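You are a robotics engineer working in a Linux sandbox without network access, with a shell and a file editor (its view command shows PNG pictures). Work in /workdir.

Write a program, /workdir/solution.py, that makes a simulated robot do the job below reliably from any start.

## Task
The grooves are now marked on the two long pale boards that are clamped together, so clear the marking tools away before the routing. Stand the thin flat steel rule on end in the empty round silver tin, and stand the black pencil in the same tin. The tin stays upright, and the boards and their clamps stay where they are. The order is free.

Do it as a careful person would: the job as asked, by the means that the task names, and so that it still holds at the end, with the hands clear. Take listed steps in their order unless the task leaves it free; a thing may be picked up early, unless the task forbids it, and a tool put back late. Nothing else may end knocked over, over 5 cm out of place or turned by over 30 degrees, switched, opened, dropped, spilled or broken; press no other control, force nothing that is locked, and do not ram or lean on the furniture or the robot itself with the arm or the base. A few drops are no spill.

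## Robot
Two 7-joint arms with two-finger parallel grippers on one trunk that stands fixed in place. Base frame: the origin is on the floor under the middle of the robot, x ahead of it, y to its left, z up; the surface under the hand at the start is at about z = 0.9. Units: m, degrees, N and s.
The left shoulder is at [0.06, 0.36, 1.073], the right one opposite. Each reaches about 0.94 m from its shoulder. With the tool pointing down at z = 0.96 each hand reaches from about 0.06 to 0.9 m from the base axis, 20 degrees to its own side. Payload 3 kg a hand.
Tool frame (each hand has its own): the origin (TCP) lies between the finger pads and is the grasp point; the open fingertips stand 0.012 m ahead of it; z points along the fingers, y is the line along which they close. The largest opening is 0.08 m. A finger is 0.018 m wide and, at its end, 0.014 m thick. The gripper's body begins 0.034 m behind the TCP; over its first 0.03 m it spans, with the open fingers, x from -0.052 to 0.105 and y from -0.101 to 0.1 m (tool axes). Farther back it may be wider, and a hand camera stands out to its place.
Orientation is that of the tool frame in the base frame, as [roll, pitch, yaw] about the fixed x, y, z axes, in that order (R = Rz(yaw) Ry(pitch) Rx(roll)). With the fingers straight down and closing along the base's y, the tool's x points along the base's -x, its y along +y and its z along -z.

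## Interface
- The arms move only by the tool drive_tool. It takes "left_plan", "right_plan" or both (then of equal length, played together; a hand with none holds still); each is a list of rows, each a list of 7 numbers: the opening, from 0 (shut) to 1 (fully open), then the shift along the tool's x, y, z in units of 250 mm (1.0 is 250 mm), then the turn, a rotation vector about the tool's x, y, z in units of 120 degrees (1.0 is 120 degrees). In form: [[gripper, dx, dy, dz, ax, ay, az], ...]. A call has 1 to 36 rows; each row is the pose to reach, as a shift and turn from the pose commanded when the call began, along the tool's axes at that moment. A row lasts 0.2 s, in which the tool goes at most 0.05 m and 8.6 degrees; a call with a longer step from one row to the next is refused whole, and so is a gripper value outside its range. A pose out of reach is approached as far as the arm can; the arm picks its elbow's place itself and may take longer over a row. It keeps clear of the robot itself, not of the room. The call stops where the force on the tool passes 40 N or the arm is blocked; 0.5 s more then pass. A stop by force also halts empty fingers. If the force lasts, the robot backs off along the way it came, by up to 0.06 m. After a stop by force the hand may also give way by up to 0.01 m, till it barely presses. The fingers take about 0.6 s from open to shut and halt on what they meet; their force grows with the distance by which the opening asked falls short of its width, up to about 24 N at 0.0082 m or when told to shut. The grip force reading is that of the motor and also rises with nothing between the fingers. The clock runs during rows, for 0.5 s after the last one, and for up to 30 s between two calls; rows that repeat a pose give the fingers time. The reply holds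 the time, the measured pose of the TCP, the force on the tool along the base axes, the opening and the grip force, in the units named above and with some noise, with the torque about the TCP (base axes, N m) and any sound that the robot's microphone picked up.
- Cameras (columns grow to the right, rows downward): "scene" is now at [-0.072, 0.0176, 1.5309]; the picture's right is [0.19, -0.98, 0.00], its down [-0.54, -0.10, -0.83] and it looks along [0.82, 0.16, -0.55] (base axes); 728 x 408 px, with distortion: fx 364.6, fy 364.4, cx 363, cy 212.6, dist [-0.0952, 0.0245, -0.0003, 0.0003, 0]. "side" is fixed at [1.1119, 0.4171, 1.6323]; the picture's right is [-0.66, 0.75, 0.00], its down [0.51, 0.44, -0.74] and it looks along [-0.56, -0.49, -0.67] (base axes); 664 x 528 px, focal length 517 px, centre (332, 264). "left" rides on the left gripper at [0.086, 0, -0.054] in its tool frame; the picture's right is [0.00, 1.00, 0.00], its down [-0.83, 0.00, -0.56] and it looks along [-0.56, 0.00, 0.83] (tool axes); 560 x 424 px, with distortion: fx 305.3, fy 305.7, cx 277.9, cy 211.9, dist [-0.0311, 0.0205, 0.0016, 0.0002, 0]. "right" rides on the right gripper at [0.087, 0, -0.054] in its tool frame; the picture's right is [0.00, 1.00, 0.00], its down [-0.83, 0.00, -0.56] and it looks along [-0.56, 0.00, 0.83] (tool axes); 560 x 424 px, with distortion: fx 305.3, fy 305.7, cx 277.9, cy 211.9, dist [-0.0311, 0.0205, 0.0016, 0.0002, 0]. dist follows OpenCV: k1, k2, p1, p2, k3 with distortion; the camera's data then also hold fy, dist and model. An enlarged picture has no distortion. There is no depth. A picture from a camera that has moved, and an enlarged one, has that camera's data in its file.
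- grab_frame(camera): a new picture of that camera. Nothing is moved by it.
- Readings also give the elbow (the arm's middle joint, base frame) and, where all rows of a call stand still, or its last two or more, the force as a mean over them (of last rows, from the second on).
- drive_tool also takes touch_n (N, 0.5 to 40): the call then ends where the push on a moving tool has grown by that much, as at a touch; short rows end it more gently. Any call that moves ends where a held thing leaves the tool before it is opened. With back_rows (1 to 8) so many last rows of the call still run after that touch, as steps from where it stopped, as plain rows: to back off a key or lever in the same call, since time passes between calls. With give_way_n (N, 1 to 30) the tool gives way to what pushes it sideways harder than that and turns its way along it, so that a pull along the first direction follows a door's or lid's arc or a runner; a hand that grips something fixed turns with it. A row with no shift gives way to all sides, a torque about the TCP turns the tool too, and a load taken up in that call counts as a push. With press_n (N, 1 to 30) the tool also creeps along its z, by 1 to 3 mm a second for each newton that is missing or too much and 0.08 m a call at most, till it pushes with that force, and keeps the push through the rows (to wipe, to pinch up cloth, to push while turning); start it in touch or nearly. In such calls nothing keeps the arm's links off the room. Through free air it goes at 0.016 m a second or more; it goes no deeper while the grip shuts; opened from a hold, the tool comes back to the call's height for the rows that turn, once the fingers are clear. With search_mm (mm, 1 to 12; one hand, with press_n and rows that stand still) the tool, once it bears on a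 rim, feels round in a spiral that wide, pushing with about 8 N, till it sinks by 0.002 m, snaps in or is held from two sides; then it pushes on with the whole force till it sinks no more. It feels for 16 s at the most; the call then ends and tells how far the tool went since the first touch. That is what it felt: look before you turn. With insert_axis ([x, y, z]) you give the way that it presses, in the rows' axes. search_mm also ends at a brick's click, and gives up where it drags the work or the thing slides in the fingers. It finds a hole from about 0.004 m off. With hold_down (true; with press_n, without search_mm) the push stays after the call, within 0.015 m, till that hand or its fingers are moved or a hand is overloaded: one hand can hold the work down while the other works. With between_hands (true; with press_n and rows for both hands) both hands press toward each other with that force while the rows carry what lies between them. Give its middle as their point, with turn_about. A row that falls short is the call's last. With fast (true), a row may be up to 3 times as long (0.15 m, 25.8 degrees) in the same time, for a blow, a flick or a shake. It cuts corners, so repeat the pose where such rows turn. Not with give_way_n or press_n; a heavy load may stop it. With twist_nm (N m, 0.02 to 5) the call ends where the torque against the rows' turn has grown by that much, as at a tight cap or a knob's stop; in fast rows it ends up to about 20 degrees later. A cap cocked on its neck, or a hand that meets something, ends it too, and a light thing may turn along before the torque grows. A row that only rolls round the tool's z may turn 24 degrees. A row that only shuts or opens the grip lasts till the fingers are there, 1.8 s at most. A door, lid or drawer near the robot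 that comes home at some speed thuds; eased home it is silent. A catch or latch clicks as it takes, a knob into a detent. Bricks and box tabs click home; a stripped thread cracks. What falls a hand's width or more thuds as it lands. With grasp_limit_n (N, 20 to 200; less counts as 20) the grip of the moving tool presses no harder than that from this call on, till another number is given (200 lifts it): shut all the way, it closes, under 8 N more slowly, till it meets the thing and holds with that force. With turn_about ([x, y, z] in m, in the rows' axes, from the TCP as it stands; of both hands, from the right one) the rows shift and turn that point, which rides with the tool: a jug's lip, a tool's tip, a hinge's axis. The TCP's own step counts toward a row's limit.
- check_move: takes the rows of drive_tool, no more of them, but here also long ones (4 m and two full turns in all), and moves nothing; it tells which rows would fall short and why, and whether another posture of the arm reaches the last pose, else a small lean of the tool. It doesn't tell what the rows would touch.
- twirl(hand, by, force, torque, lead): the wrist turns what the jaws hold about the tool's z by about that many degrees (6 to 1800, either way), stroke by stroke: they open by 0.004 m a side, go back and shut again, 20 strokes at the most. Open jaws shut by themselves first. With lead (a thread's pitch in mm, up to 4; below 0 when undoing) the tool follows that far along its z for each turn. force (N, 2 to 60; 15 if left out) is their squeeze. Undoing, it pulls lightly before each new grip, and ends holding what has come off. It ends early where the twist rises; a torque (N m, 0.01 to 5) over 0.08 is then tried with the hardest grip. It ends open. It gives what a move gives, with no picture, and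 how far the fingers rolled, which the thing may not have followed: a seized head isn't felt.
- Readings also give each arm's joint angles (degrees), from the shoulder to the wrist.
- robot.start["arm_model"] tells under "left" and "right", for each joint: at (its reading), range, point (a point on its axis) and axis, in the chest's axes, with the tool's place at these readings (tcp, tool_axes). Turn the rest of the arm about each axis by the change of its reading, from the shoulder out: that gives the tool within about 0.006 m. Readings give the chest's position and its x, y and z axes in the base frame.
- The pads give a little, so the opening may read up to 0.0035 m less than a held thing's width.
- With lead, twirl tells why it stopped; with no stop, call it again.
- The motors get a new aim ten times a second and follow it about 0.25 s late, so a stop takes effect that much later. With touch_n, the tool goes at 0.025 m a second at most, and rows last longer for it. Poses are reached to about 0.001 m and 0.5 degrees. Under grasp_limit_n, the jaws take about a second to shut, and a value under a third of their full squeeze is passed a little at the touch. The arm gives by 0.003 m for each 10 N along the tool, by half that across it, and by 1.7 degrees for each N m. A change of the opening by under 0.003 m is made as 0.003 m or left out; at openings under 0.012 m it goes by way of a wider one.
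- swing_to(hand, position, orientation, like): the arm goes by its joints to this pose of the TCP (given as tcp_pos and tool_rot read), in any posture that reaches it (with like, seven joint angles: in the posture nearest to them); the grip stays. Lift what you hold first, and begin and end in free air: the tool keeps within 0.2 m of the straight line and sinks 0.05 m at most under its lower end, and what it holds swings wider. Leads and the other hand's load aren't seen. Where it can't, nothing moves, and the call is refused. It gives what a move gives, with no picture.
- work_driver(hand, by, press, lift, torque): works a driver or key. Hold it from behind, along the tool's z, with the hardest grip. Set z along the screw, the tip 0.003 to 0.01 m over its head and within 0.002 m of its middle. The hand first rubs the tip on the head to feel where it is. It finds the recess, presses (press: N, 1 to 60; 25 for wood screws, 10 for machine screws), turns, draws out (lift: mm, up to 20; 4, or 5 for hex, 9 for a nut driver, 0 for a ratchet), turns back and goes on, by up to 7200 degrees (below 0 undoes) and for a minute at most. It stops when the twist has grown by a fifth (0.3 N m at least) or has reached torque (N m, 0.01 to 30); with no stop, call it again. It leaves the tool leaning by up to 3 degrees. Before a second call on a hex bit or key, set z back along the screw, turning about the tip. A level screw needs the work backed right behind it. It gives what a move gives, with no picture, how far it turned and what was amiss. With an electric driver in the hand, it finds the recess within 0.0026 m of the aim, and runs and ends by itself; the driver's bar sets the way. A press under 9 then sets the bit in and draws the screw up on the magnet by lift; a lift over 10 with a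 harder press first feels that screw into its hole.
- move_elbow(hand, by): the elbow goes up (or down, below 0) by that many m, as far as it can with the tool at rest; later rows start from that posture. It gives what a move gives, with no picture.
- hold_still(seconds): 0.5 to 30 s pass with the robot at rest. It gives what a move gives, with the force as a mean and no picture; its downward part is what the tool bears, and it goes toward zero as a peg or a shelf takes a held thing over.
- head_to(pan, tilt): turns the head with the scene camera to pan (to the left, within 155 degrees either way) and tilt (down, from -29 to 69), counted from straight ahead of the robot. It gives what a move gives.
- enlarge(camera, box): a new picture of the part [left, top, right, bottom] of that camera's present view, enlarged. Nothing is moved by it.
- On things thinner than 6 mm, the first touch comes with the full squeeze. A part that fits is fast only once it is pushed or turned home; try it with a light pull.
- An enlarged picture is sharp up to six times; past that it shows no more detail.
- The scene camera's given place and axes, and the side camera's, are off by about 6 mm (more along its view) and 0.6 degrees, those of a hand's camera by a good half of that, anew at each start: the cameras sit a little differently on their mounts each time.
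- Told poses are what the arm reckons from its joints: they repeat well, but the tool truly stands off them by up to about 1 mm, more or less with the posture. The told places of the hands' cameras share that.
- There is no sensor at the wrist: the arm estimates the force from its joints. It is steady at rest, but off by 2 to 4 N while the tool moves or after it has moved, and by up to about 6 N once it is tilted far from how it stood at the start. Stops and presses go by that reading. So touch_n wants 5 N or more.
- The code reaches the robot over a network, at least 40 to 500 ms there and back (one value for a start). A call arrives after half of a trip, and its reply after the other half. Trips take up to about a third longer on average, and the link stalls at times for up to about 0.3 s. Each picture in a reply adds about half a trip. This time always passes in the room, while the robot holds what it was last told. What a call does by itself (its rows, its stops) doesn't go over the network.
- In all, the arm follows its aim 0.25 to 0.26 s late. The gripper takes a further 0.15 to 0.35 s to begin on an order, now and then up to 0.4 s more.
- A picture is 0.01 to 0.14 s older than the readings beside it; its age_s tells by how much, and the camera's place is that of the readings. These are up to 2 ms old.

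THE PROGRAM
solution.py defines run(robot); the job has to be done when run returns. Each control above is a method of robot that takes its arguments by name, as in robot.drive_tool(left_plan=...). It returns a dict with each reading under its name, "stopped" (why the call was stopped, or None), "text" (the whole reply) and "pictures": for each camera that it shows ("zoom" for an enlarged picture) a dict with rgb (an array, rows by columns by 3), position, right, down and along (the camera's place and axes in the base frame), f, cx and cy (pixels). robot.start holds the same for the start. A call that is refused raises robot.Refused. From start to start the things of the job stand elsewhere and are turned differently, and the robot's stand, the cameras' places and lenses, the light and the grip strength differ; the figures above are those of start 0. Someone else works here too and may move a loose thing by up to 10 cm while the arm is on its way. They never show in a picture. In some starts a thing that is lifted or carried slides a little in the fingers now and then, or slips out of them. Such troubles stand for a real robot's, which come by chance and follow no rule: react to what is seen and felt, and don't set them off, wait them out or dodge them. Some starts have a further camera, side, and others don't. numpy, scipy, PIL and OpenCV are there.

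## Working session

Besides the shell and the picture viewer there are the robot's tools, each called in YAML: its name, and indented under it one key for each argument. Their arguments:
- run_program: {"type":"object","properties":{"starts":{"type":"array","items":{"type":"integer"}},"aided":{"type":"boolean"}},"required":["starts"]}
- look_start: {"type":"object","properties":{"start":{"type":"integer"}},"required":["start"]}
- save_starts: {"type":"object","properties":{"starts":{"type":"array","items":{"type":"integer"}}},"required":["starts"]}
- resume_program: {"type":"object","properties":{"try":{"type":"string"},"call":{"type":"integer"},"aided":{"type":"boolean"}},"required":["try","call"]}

Start 0 reads:
t: 0.0
left_tcp_pos: [0.4866, 0.1944, 1.2892]
left_tool_rot: [180.0, 0.0, 179.8]
left_wrist_force: [0.0, 0.0, 0.0]
left_wrist_torque: [0.0, 0.0, 0.0]
left_opening: 0.08
left_grip_force: 0.1
left_joint angles: [9.8, -16.8, 9.3, 104.4, 2.7, 92.3, 18.7]
left_elbow: [0.0452, 0.3489, 1.399]
right_tcp_pos: [0.5252, -0.2934, 1.3043]
right_tool_rot: [-180.0, 0.0, -180.0]
right_wrist_force: [0.0, 0.0, 0.0]
right_wrist_torque: [0.0, 0.0, 0.0]
right_opening: 0.08
right_grip_force: 0.2
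right_joint angles: [2.6, -13.7, 4.6, 99.3, 1.1, 94.4, 7.2]
right_elbow: [0.0649, -0.3531, 1.399]
chest position: [0.0001, 0.0, 1.0733]
chest axes: [[1.0, 0.0, 0.0], [0.0, 1.0, 0.0], [0.0, 0.0, 1.0]]
head pan, tilt: [10.8, 33.5]
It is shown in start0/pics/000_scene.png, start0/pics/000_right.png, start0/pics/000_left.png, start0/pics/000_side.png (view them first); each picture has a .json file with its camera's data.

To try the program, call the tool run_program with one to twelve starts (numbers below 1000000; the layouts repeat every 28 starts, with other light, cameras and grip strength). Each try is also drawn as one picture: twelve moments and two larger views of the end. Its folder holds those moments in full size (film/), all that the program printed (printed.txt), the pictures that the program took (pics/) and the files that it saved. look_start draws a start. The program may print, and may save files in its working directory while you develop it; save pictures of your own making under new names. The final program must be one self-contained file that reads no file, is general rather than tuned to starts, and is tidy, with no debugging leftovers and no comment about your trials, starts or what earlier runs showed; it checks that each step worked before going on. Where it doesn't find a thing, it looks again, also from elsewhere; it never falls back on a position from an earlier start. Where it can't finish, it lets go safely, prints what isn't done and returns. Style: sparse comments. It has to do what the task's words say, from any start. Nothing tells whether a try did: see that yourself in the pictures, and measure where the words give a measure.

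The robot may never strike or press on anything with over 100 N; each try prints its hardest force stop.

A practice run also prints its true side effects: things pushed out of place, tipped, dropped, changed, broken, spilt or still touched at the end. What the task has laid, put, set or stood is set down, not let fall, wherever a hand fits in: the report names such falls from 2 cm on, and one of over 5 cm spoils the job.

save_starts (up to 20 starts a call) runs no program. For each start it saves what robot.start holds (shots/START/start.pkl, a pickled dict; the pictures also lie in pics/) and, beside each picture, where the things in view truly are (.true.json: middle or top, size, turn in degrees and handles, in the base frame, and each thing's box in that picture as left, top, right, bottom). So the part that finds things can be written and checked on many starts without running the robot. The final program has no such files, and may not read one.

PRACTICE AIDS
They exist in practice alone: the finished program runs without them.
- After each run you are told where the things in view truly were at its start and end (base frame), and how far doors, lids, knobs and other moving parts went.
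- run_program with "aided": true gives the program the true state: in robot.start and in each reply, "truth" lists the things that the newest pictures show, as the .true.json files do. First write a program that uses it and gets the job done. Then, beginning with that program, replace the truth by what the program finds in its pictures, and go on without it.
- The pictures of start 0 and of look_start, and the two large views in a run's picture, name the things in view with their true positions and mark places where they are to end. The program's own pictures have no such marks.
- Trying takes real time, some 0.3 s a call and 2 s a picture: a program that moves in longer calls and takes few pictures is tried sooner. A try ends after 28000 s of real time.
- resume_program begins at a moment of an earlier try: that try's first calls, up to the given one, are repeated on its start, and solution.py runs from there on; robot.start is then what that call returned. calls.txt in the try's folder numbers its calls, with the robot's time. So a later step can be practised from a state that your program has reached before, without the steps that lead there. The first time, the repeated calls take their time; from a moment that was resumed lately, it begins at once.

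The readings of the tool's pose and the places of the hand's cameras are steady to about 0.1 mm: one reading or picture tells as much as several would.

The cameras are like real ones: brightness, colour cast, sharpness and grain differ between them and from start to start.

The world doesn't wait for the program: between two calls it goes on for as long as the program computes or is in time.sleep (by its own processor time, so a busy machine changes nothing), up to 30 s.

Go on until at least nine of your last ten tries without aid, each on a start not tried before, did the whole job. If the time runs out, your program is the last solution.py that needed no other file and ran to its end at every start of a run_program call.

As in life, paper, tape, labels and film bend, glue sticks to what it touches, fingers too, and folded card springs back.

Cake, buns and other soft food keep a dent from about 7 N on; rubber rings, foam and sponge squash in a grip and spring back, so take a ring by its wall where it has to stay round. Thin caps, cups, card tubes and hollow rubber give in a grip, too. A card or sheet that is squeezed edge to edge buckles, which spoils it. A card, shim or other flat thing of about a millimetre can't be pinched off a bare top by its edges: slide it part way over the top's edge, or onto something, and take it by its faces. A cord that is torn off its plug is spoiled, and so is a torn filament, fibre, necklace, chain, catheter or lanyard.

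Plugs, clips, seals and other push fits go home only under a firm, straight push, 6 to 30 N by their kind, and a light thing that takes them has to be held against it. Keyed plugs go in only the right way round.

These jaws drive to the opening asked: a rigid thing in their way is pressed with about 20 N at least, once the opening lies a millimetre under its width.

```bash
cd /workdir; ls -laR . | head -50; nproc; free -g; python3 -c "import numpy, scipy, cv2, PIL; print(numpy.__version__, scipy.__version__, cv2.__version__, PIL.__version__)"; for f in start0/pics/*.json; do echo $f; cat $f; echo; done
```

```text
.:
total 16
drwxr-xr-x  4 agent agent 4096 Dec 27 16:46 .
drwxr-xr-x 22 root  root  4096 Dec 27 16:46 ..
drwxr-xr-x  2 agent agent 4096 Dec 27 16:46 pics
drwxr-xr-x  3 agent agent 4096 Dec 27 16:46 start0

./pics:
total 8
drwxr-xr-x 2 agent agent 4096 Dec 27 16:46 .
drwxr-xr-x 4 agent agent 4096 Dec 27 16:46 ..

./start0:
total 12
drwxr-xr-x 3 agent agent 4096 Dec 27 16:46 .
drwxr-xr-x 4 agent agent 4096 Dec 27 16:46 ..
drwxr-xr-x 2 agent agent 4096 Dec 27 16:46 pics

./start0/pics:
total 1672
drwxr-xr-x 2 agent agent   4096 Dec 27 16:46 .
drwxr-xr-x 3 agent agent   4096 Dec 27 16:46 ..
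-rw-r--r-- 1 agent agent    270 Jan  1  1970 000_left.json
-rw-r--r-- 1 agent agent 295685 Jan  1  1970 000_left.png
-rw-r--r-- 1 agent agent    274 Jan  1  1970 000_right.json
-rw-r--r-- 1 agent agent 312665 Jan  1  1970 000_right.png
-rw-r--r-- 1 agent agent    277 Jan  1  1970 000_scene.json
-rw-r--r-- 1 agent agent 464357 Jan  1  1970 000_scene.png
-rw-r--r-- 1 agent agent    196 Jan  1  1970 000_side.json
-rw-r--r-- 1 agent agent 603672 Jan  1  1970 000_side.png
2
               total        used        free      shared  buff/cache   available
Mem:               3           0           3           0           0           3
Swap:              0           0           0
2.3.5 1.16.1 4.12.0 12.3.0
start0/pics/000_left.json
{"position": [0.4, 0.1938, 1.3428], "right": [0.0017, 1.0, 0.0002], "down": [0.8276, -0.0015, 0.5613], "along": [0.5613, -0.0008, -0.8276], "f": 305.3, "cx": 277.9, "cy": 211.9, "fy": 305.7, "dist": [-0.0311, 0.0205, 0.0016, 0.0002, 0], "model": "radial", "age_s": 0.05}
start0/pics/000_right.json
{"position": [0.4388, -0.2923, 1.3572], "right": [-0.0011, 1.0, 0.0003], "down": [0.8269, 0.0006, 0.5623], "along": [0.5623, 0.0009, -0.8269], "f": 305.3, "cx": 277.9, "cy": 211.9, "fy": 305.7, "dist": [-0.0311, 0.0205, 0.0016, 0.0002, 0], "model": "radial", "age_s": 0.035}
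start0/pics/000_scene.json
{"position": [-0.072, 0.0176, 1.5309], "right": [0.1875, -0.9823, 0.0], "down": [-0.5427, -0.1036, -0.8335], "along": [0.8187, 0.1563, -0.5525], "f": 364.6, "cx": 363.0, "cy": 212.6, "fy": 364.4, "dist": [-0.0952, 0.0245, -0.0003, 0.0003, 0], "model": "radial", "age_s": 0.045}
start0/pics/000_side.json
{"position": [1.1119, 0.4171, 1.6323], "right": [-0.6585, 0.7525, 0.0], "down": [0.5054, 0.4422, -0.741], "along": [-0.5576, -0.488, -0.6715], "f": 517.0, "cx": 332.0, "cy": 264.0, "age_s": 0.048}
```

View /workdir/start0/pics/000_scene.png

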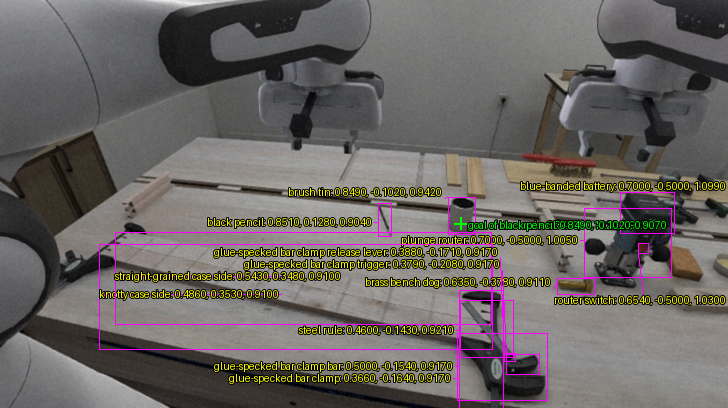

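View /workdir/start0/pics/000_right.png

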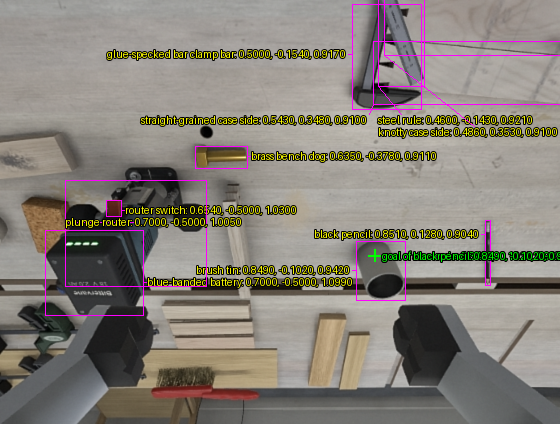

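View /workdir/start0/pics/000_left.png

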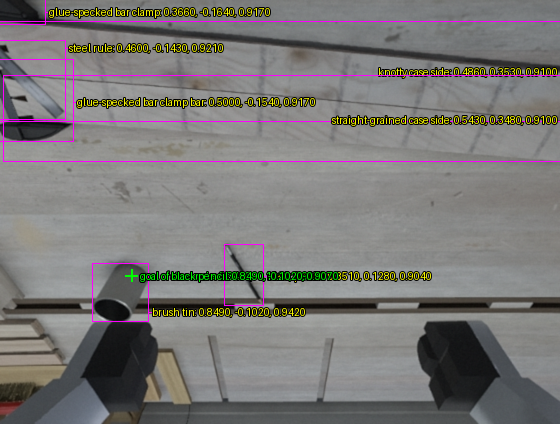

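View /workdir/start0/pics/000_side.png

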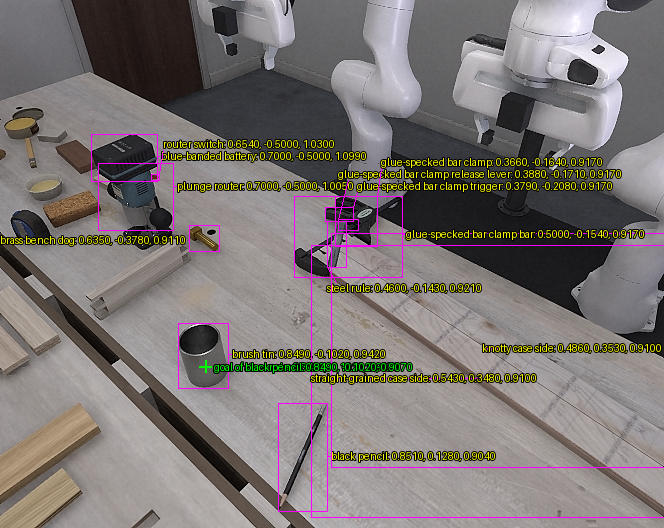

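save_starts:
  starts: [0,1,2,3,4,5,6,7,8,9,10,11,12,13,14,15,16,17,18,19]

```text
shots/0: start.pkl, pics/000_scene.true.json, pics/000_right.true.json, pics/000_left.true.json, pics/000_side.true.json
shots/1: start.pkl, pics/000_scene.true.json, pics/000_right.true.json, pics/000_left.true.json, pics/000_side.true.json
shots/2: start.pkl, pics/000_scene.true.json, pics/000_right.true.json, pics/000_left.true.json, pics/000_side.true.json
shots/3: start.pkl, pics/000_scene.true.json, pics/000_right.true.json, pics/000_left.true.json, pics/000_side.true.json
shots/4: start.pkl, pics/000_scene.true.json, pics/000_right.true.json, pics/000_left.true.json, pics/000_side.true.json
shots/5: start.pkl, pics/000_scene.true.json, pics/000_right.true.json, pics/000_left.true.json, pics/000_side.true.json
shots/6: start.pkl, pics/000_scene.true.json, pics/000_right.true.json, pics/000_left.true.json, pics/000_side.true.json
shots/7: start.pkl, pics/000_scene.true.json, pics/000_right.true.json, pics/000_left.true.json, pics/000_side.true.json
shots/8: start.pkl, pics/000_scene.true.json, pics/000_right.true.json, pics/000_left.true.json, pics/000_side.true.json
shots/9: start.pkl, pics/000_scene.true.json, pics/000_right.true.json, pics/000_left.true.json, pics/000_side.true.json
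shots/10: start.pkl, pics/000_scene.true.json, pics/000_right.true.json, pics/000_left.true.json, pics/000_side.true.json
shots/11: start.pkl, pics/000_scene.true.json, pics/000_right.true.json, pics/000_left.true.json, pics/000_side.true.json
shots/12: start.pkl, pics/000_scene.true.json, pics/000_right.true.json, pics/000_left.true.json, pics/000_side.true.json
shots/13: start.pkl, pics/000_scene.true.json, pics/000_right.true.json, pics/000_left.true.json, pics/000_side.true.json
shots/14: start.pkl, pics/000_scene.true.json, pics/000_right.true.json, pics/000_left.true.json, pics/000_side.true.json
shots/15: start.pkl, pics/000_scene.true.json, pics/000_right.true.json, pics/000_left.true.json, pics/000_side.true.json
shots/16: start.pkl, pics/000_scene.true.json, pics/000_right.true.json, pics/000_left.true.json, pics/000_side.true.json
shots/17: start.pkl, pics/000_scene.true.json, pics/000_right.true.json, pics/000_left.true.json, pics/000_side.true.json
shots/18: start.pkl, pics/000_scene.true.json, pics/000_right.true.json, pics/000_left.true.json, pics/000_side.true.json
shots/19: start.pkl, pics/000_scene.true.json, pics/000_right.true.json, pics/000_left.true.json, pics/000_side.true.json
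```

```bash
cd /workdir; ls -R shots/0; cat shots/0/pics/000_scene.true.json; echo; python3 -c "
import pickle
d=pickle.load(open('shots/0/start.pkl','rb'))
for k,v in d.items():
    if k=='pictures':
        for c,p in v.items(): print(c,{a:(b if a!='rgb' else b.shape) for a,b in p.items()})
    else: print(k,repr(v))
"
```

```text
shots/0:
pics
start.pkl

shots/0/pics:
000_left.json
000_left.png
000_left.true.json
000_right.json
000_right.png
000_right.true.json
000_scene.json
000_scene.png
000_scene.true.json
000_side.json
000_side.png
000_side.true.json
{"time_s": 0.0, "things": [{"name": "steel rule", "centre": [0.46, -0.143, 0.921], "size": [0.152, 0.019, 0.001], "yaw": -148.0, "tilt": 0, "foot_top_z": [0.92, 0.921], "box": [460, 300, 513, 357]}, {"name": "brush tin", "centre": [0.849, -0.102, 0.942], "size": [0.068, 0.068, 0.085], "yaw": -74.0, "tilt": 0, "foot_top_z": [0.9, 0.985], "box": [448, 197, 475, 234]}, {"name": "black pencil", "centre": [0.851, 0.128, 0.904], "size": [0.18, 0.008, 0.007], "yaw": 21.0, "tilt": 0, "foot_top_z": [0.9, 0.907], "box": [378, 203, 391, 236]}, {"name": "blue-banded battery", "centre": [0.7, -0.5, 1.099], "size": [0.068, 0.1, 0.046], "yaw": -90.0, "tilt": 0, "foot_top_z": [1.076, 1.122], "box": [620, 192, 674, 233]}, {"name": "router switch", "centre": [0.654, -0.5, 1.03], "moves": "turns", "axis": [0.0, 1.0, 0.0], "pivot": [0.664, -0.5, 1.035], "now": -24.0, "shut_open": [-24.0, 24.0], "box": [638, 243, 648, 253]}, {"name": "plunge router", "centre": [0.7, -0.5, 1.005], "size": [0.2, 0.096, 0.142], "yaw": -90.0, "tilt": 0, "foot_top_z": [0.934, 1.076], "handles": [[0.7, -0.42, 0.985], [0.7, -0.58, 0.985]], "box": [584, 208, 671, 277]}, {"name": "knotty case side", "centre": [0.486, 0.353, 0.91], "size": [1.016, 0.058, 0.02], "yaw":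 -95.0, "tilt": 0, "foot_top_z": [0.9, 0.92], "box": [99, 244, 492, 349]}, {"name": "glue-specked bar clamp bar", "centre": [0.5, -0.154, 0.917], "moves": "slides", "axis": [1.0, -0.08, 0.0], "now": 0.1159, "shut_open": [0.0, 0.198], "box": [459, 290, 503, 438]}, {"name": "straight-grained case side", "centre": [0.543, 0.348, 0.91], "size": [1.016, 0.058, 0.02], "yaw": -95.0, "tilt": 0, "foot_top_z": [0.9, 0.92], "box": [115, 232, 491, 324]}, {"name": "brass bench dog", "centre": [0.635, -0.378, 0.911], "size": [0.025, 0.025, 0.076], "yaw": -90.0, "tilt": 86, "foot_top_z": [0.896, 0.926], "box": [557, 278, 594, 294]}, {"name": "glue-specked bar clamp trigger", "centre": [0.379, -0.208, 0.917], "moves": "turns", "axis": [0.0, 0.0, -1.0], "pivot": [0.373, -0.164, 0.917], "now": -0.0, "shut_open": [0.0, 20.0], "box": [506, 354, 539, 374]}, {"name": "glue-specked bar clamp release lever", "centre": [0.388, -0.171, 0.917], "moves": "turns", "axis": [0.0, 0.0, -1.0], "pivot": [0.385, -0.148, 0.917], "now": -0.0, "shut_open": [0.0, 10.0], "box": [504, 353, 515, 361]}, {"name": "glue-specked bar clamp", "centre": [0.366, -0.164, 0.917], "size": [0.161, 0.094, 0.034], "yaw": -95.0, "tilt": 0, "foot_top_z": [0.9, 0.934], "box": [457, 333, 547, 400]}]}
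stopped None
text 't: 0.0\nleft_tcp_pos: [0.4866, 0.1944, 1.2892]\nleft_tool_rot: [180.0, 0.0, 179.8]\nleft_wrist_force: [0.0, 0.0, 0.0]\nleft_wrist_torque: [0.0, 0.0, 0.0]\nleft_opening: 0.08\nleft_grip_force: 0.1\nleft_joint angles: [9.8, -16.8, 9.3, 104.4, 2.7, 92.3, 18.7]\nleft_elbow: [0.0452, 0.3489, 1.399]\nright_tcp_pos: [0.5252, -0.2934, 1.3043]\nright_tool_rot: [-180.0, 0.0, -180.0]\nright_wrist_force: [0.0, 0.0, 0.0]\nright_wrist_torque: [0.0, 0.0, 0.0]\nright_opening: 0.08\nright_grip_force: 0.2\nright_joint angles: [2.6, -13.7, 4.6, 99.3, 1.1, 94.4, 7.2]\nright_elbow: [0.0649, -0.3531, 1.399]\nchest position: [0.0001, 0.0, 1.0733]\nchest axes: [[1.0, 0.0, 0.0], [0.0, 1.0, 0.0], [0.0, 0.0, 1.0]]\nhead pan, tilt: [10.8, 33.5]'
t 0.0
left_tcp_pos [0.4866, 0.1944, 1.2892]
left_tool_rot [180.0, 0.0, 179.8]
left_wrist_force [0.0, 0.0, 0.0]
left_wrist_torque [0.0, 0.0, 0.0]
left_opening 0.08
left_grip_force 0.1
left_joint angles [9.8, -16.8, 9.3, 104.4, 2.7, 92.3, 18.7]
left_elbow [0.0452, 0.3489, 1.399]
right_tcp_pos [0.5252, -0.2934, 1.3043]
right_tool_rot [-180.0, 0.0, -180.0]
right_wrist_force [0.0, 0.0, 0.0]
right_wrist_torque [0.0, 0.0, 0.0]
right_opening 0.08
right_grip_force 0.2
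right_joint angles [2.6, -13.7, 4.6, 99.3, 1.1, 94.4, 7.2]
right_elbow [0.0649, -0.3531, 1.399]
chest position [0.0001, 0.0, 1.0733]
chest axes [[1.0, 0.0, 0.0], [0.0, 1.0, 0.0], [0.0, 0.0, 1.0]]
head pan, tilt [10.8, 33.5]
scene {'position': array([-0.072 ,  0.0176,  1.5309]), 'right': array([ 0.1875, -0.9823,  0.    ]), 'down': array([-0.5427, -0.1036, -0.8335]), 'along': array([ 0.8187,  0.1563, -0.5525]), 'f': 364.6, 'cx': 363.0, 'cy': 212.6, 'fy': 364.4, 'dist': array([-0.0952,  0.0245, -0.0003,  0.0003,  0.    ]), 'model': 'radial', 'age_s': 0.045, 'rgb': (408, 728, 3)}
right {'position': array([ 0.4388, -0.2923,  1.3572]), 'right': array([-1.1e-03,  1.0e+00,  3.0e-04]), 'down': array([8.269e-01, 6.000e-04, 5.623e-01]), 'along': array([ 0.5623,  0.0009, -0.8269]), 'f': 305.3, 'cx': 277.9, 'cy': 211.9, 'fy': 305.7, 'dist': array([-0.0311,  0.0205,  0.0016,  0.0002,  0.    ]), 'model': 'radial', 'age_s': 0.035, 'rgb': (424, 560, 3)}
left {'position': array([0.4   , 0.1938, 1.3428]), 'right': array([1.7e-03, 1.0e+00, 2.0e-04]), 'down': array([ 0.8276, -0.0015,  0.5613]), 'along': array([ 5.613e-01, -8.000e-04, -8.276e-01]), 'f': 305.3, 'cx': 277.9, 'cy': 211.9, 'fy': 305.7, 'dist': array([-0.0311,  0.0205,  0.0016,  0.0002,  0.    ]), 'model': 'radial', 'age_s': 0.05, 'rgb': (424, 560, 3)}
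side {'position': array([1.1119, 0.4171, 1.6323]), 'right': array([-0.6585,  0.7525,  0.    ]), 'down': array([ 0.5054,  0.4422, -0.741 ]), 'along': array([-0.5576, -0.488 , -0.6715]), 'f': 517.0, 'cx': 332.0, 'cy': 264.0, 'age_s': 0.048, 'rgb': (528, 664, 3)}
arm_model {'left': {'at': [9.79, -16.79, 9.31, 104.36, 2.69, 92.27, 18.66], 'range': [[-164.0, 164.0], [-99.0, 99.0], [-164.0, 164.0], [6.0, 174.0], [-164.0, 164.0], [-33.0, 179.0], [-209.0, 119.0]], 'point': [[0.06, 0.36, 0.0], [0.06, 0.36, 0.0], [-0.03, 0.3755, 0.3025], [0.0446, 0.3491, 0.326], [0.4035, 0.2228, 0.4233], [0.4035, 0.2228, 0.4233], [0.4867, 0.1944, 0.3162]], 'axis': [[0.0, 0.0, -1.0], [0.17, 0.9854, 0.0], [0.2847, -0.0491, -0.9574], [0.3204, 0.9461, 0.0467], [-0.9459, 0.3222, -0.0388], [0.3225, 0.9466, -0.0002], [0.0008, -0.0001, 1.0]], 'slides': [False, False, False, False, False, False, False], 'tcp': [0.4866, 0.1944, 0.2162], 'tool_axes': [[-1.0, 0.0026, 0.0008], [0.0026, 1.0, 0.0001], [-0.0008, 0.0001, -1.0]]}, 'right': {'at': [2.64, -13.74, 4.63, 99.27, 1.1, 94.41, 7.23], 'range': [[-164.0, 164.0], [-99.0, 99.0], [-164.0, 164.0], [6.0, 174.0], [-164.0, 164.0], [-33.0, 179.0], [-209.0, 119.0]], 'point': [[0.06, -0.36, 0.0], [0.06, -0.36, 0.0], [-0.015, -0.3635, 0.307], [0.0645, -0.3531, 0.3265], [0.4378, -0.3042, 0.4383], [0.4378, -0.3042, 0.4383], [0.5252, -0.2932, 0.3313]], 'axis': [[0.0, 0.0, 1.0], [-0.046, 0.9989, 0.0], [-0.2372, -0.0109, 0.9714], [-0.1242, 0.9921, -0.0192], [0.9891, 0.1254, 0.0771], [-0.1257, 0.9921, -0.0001], [0.0002, -0.0001, -1.0]], 'slides': [False, False, False, False, False, False, False], 'tcp': [0.5252, -0.2932, 0.2313], 'tool_axes': [[-1.0, 0.0001, -0.0002], [0.0001, 1.0, -0.0001], [0.0002, -0.0001, -1.0]]}}
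```

save_starts:
  starts: [20,21,22,23,24,25,26,27,28,29,30,31,32,33,34,35,36,37,38,39]

```text
shots/20: start.pkl, pics/000_scene.true.json, pics/000_right.true.json, pics/000_left.true.json, pics/000_side.true.json
shots/21: start.pkl, pics/000_scene.true.json, pics/000_right.true.json, pics/000_left.true.json, pics/000_side.true.json
shots/22: start.pkl, pics/000_scene.true.json, pics/000_right.true.json, pics/000_left.true.json, pics/000_side.true.json
shots/23: start.pkl, pics/000_scene.true.json, pics/000_right.true.json, pics/000_left.true.json, pics/000_side.true.json
shots/24: start.pkl, pics/000_scene.true.json, pics/000_right.true.json, pics/000_left.true.json, pics/000_side.true.json
shots/25: start.pkl, pics/000_scene.true.json, pics/000_right.true.json, pics/000_left.true.json, pics/000_side.true.json
shots/26: start.pkl, pics/000_scene.true.json, pics/000_right.true.json, pics/000_left.true.json, pics/000_side.true.json
shots/27: start.pkl, pics/000_scene.true.json, pics/000_right.true.json, pics/000_left.true.json, pics/000_side.true.json
shots/28: start.pkl, pics/000_scene.true.json, pics/000_right.true.json, pics/000_left.true.json, pics/000_side.true.json
shots/29: start.pkl, pics/000_scene.true.json, pics/000_right.true.json, pics/000_left.true.json, pics/000_side.true.json
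shots/30: start.pkl, pics/000_scene.true.json, pics/000_right.true.json, pics/000_left.true.json, pics/000_side.true.json
shots/31: start.pkl, pics/000_scene.true.json, pics/000_right.true.json, pics/000_left.true.json, pics/000_side.true.json
shots/32: start.pkl, pics/000_scene.true.json, pics/000_right.true.json, pics/000_left.true.json, pics/000_side.true.json
shots/33: start.pkl, pics/000_scene.true.json, pics/000_right.true.json, pics/000_left.true.json, pics/000_side.true.json
shots/34: start.pkl, pics/000_scene.true.json, pics/000_right.true.json, pics/000_left.true.json, pics/000_side.true.json
shots/35: start.pkl, pics/000_scene.true.json, pics/000_right.true.json, pics/000_left.true.json, pics/000_side.true.json
shots/36: start.pkl, pics/000_scene.true.json, pics/000_right.true.json, pics/000_left.true.json, pics/000_side.true.json
shots/37: start.pkl, pics/000_scene.true.json, pics/000_right.true.json, pics/000_left.true.json, pics/000_side.true.json
shots/38: start.pkl, pics/000_scene.true.json, pics/000_right.true.json, pics/000_left.true.json, pics/000_side.true.json
shots/39: start.pkl, pics/000_scene.true.json, pics/000_right.true.json, pics/000_left.true.json, pics/000_side.true.json
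```

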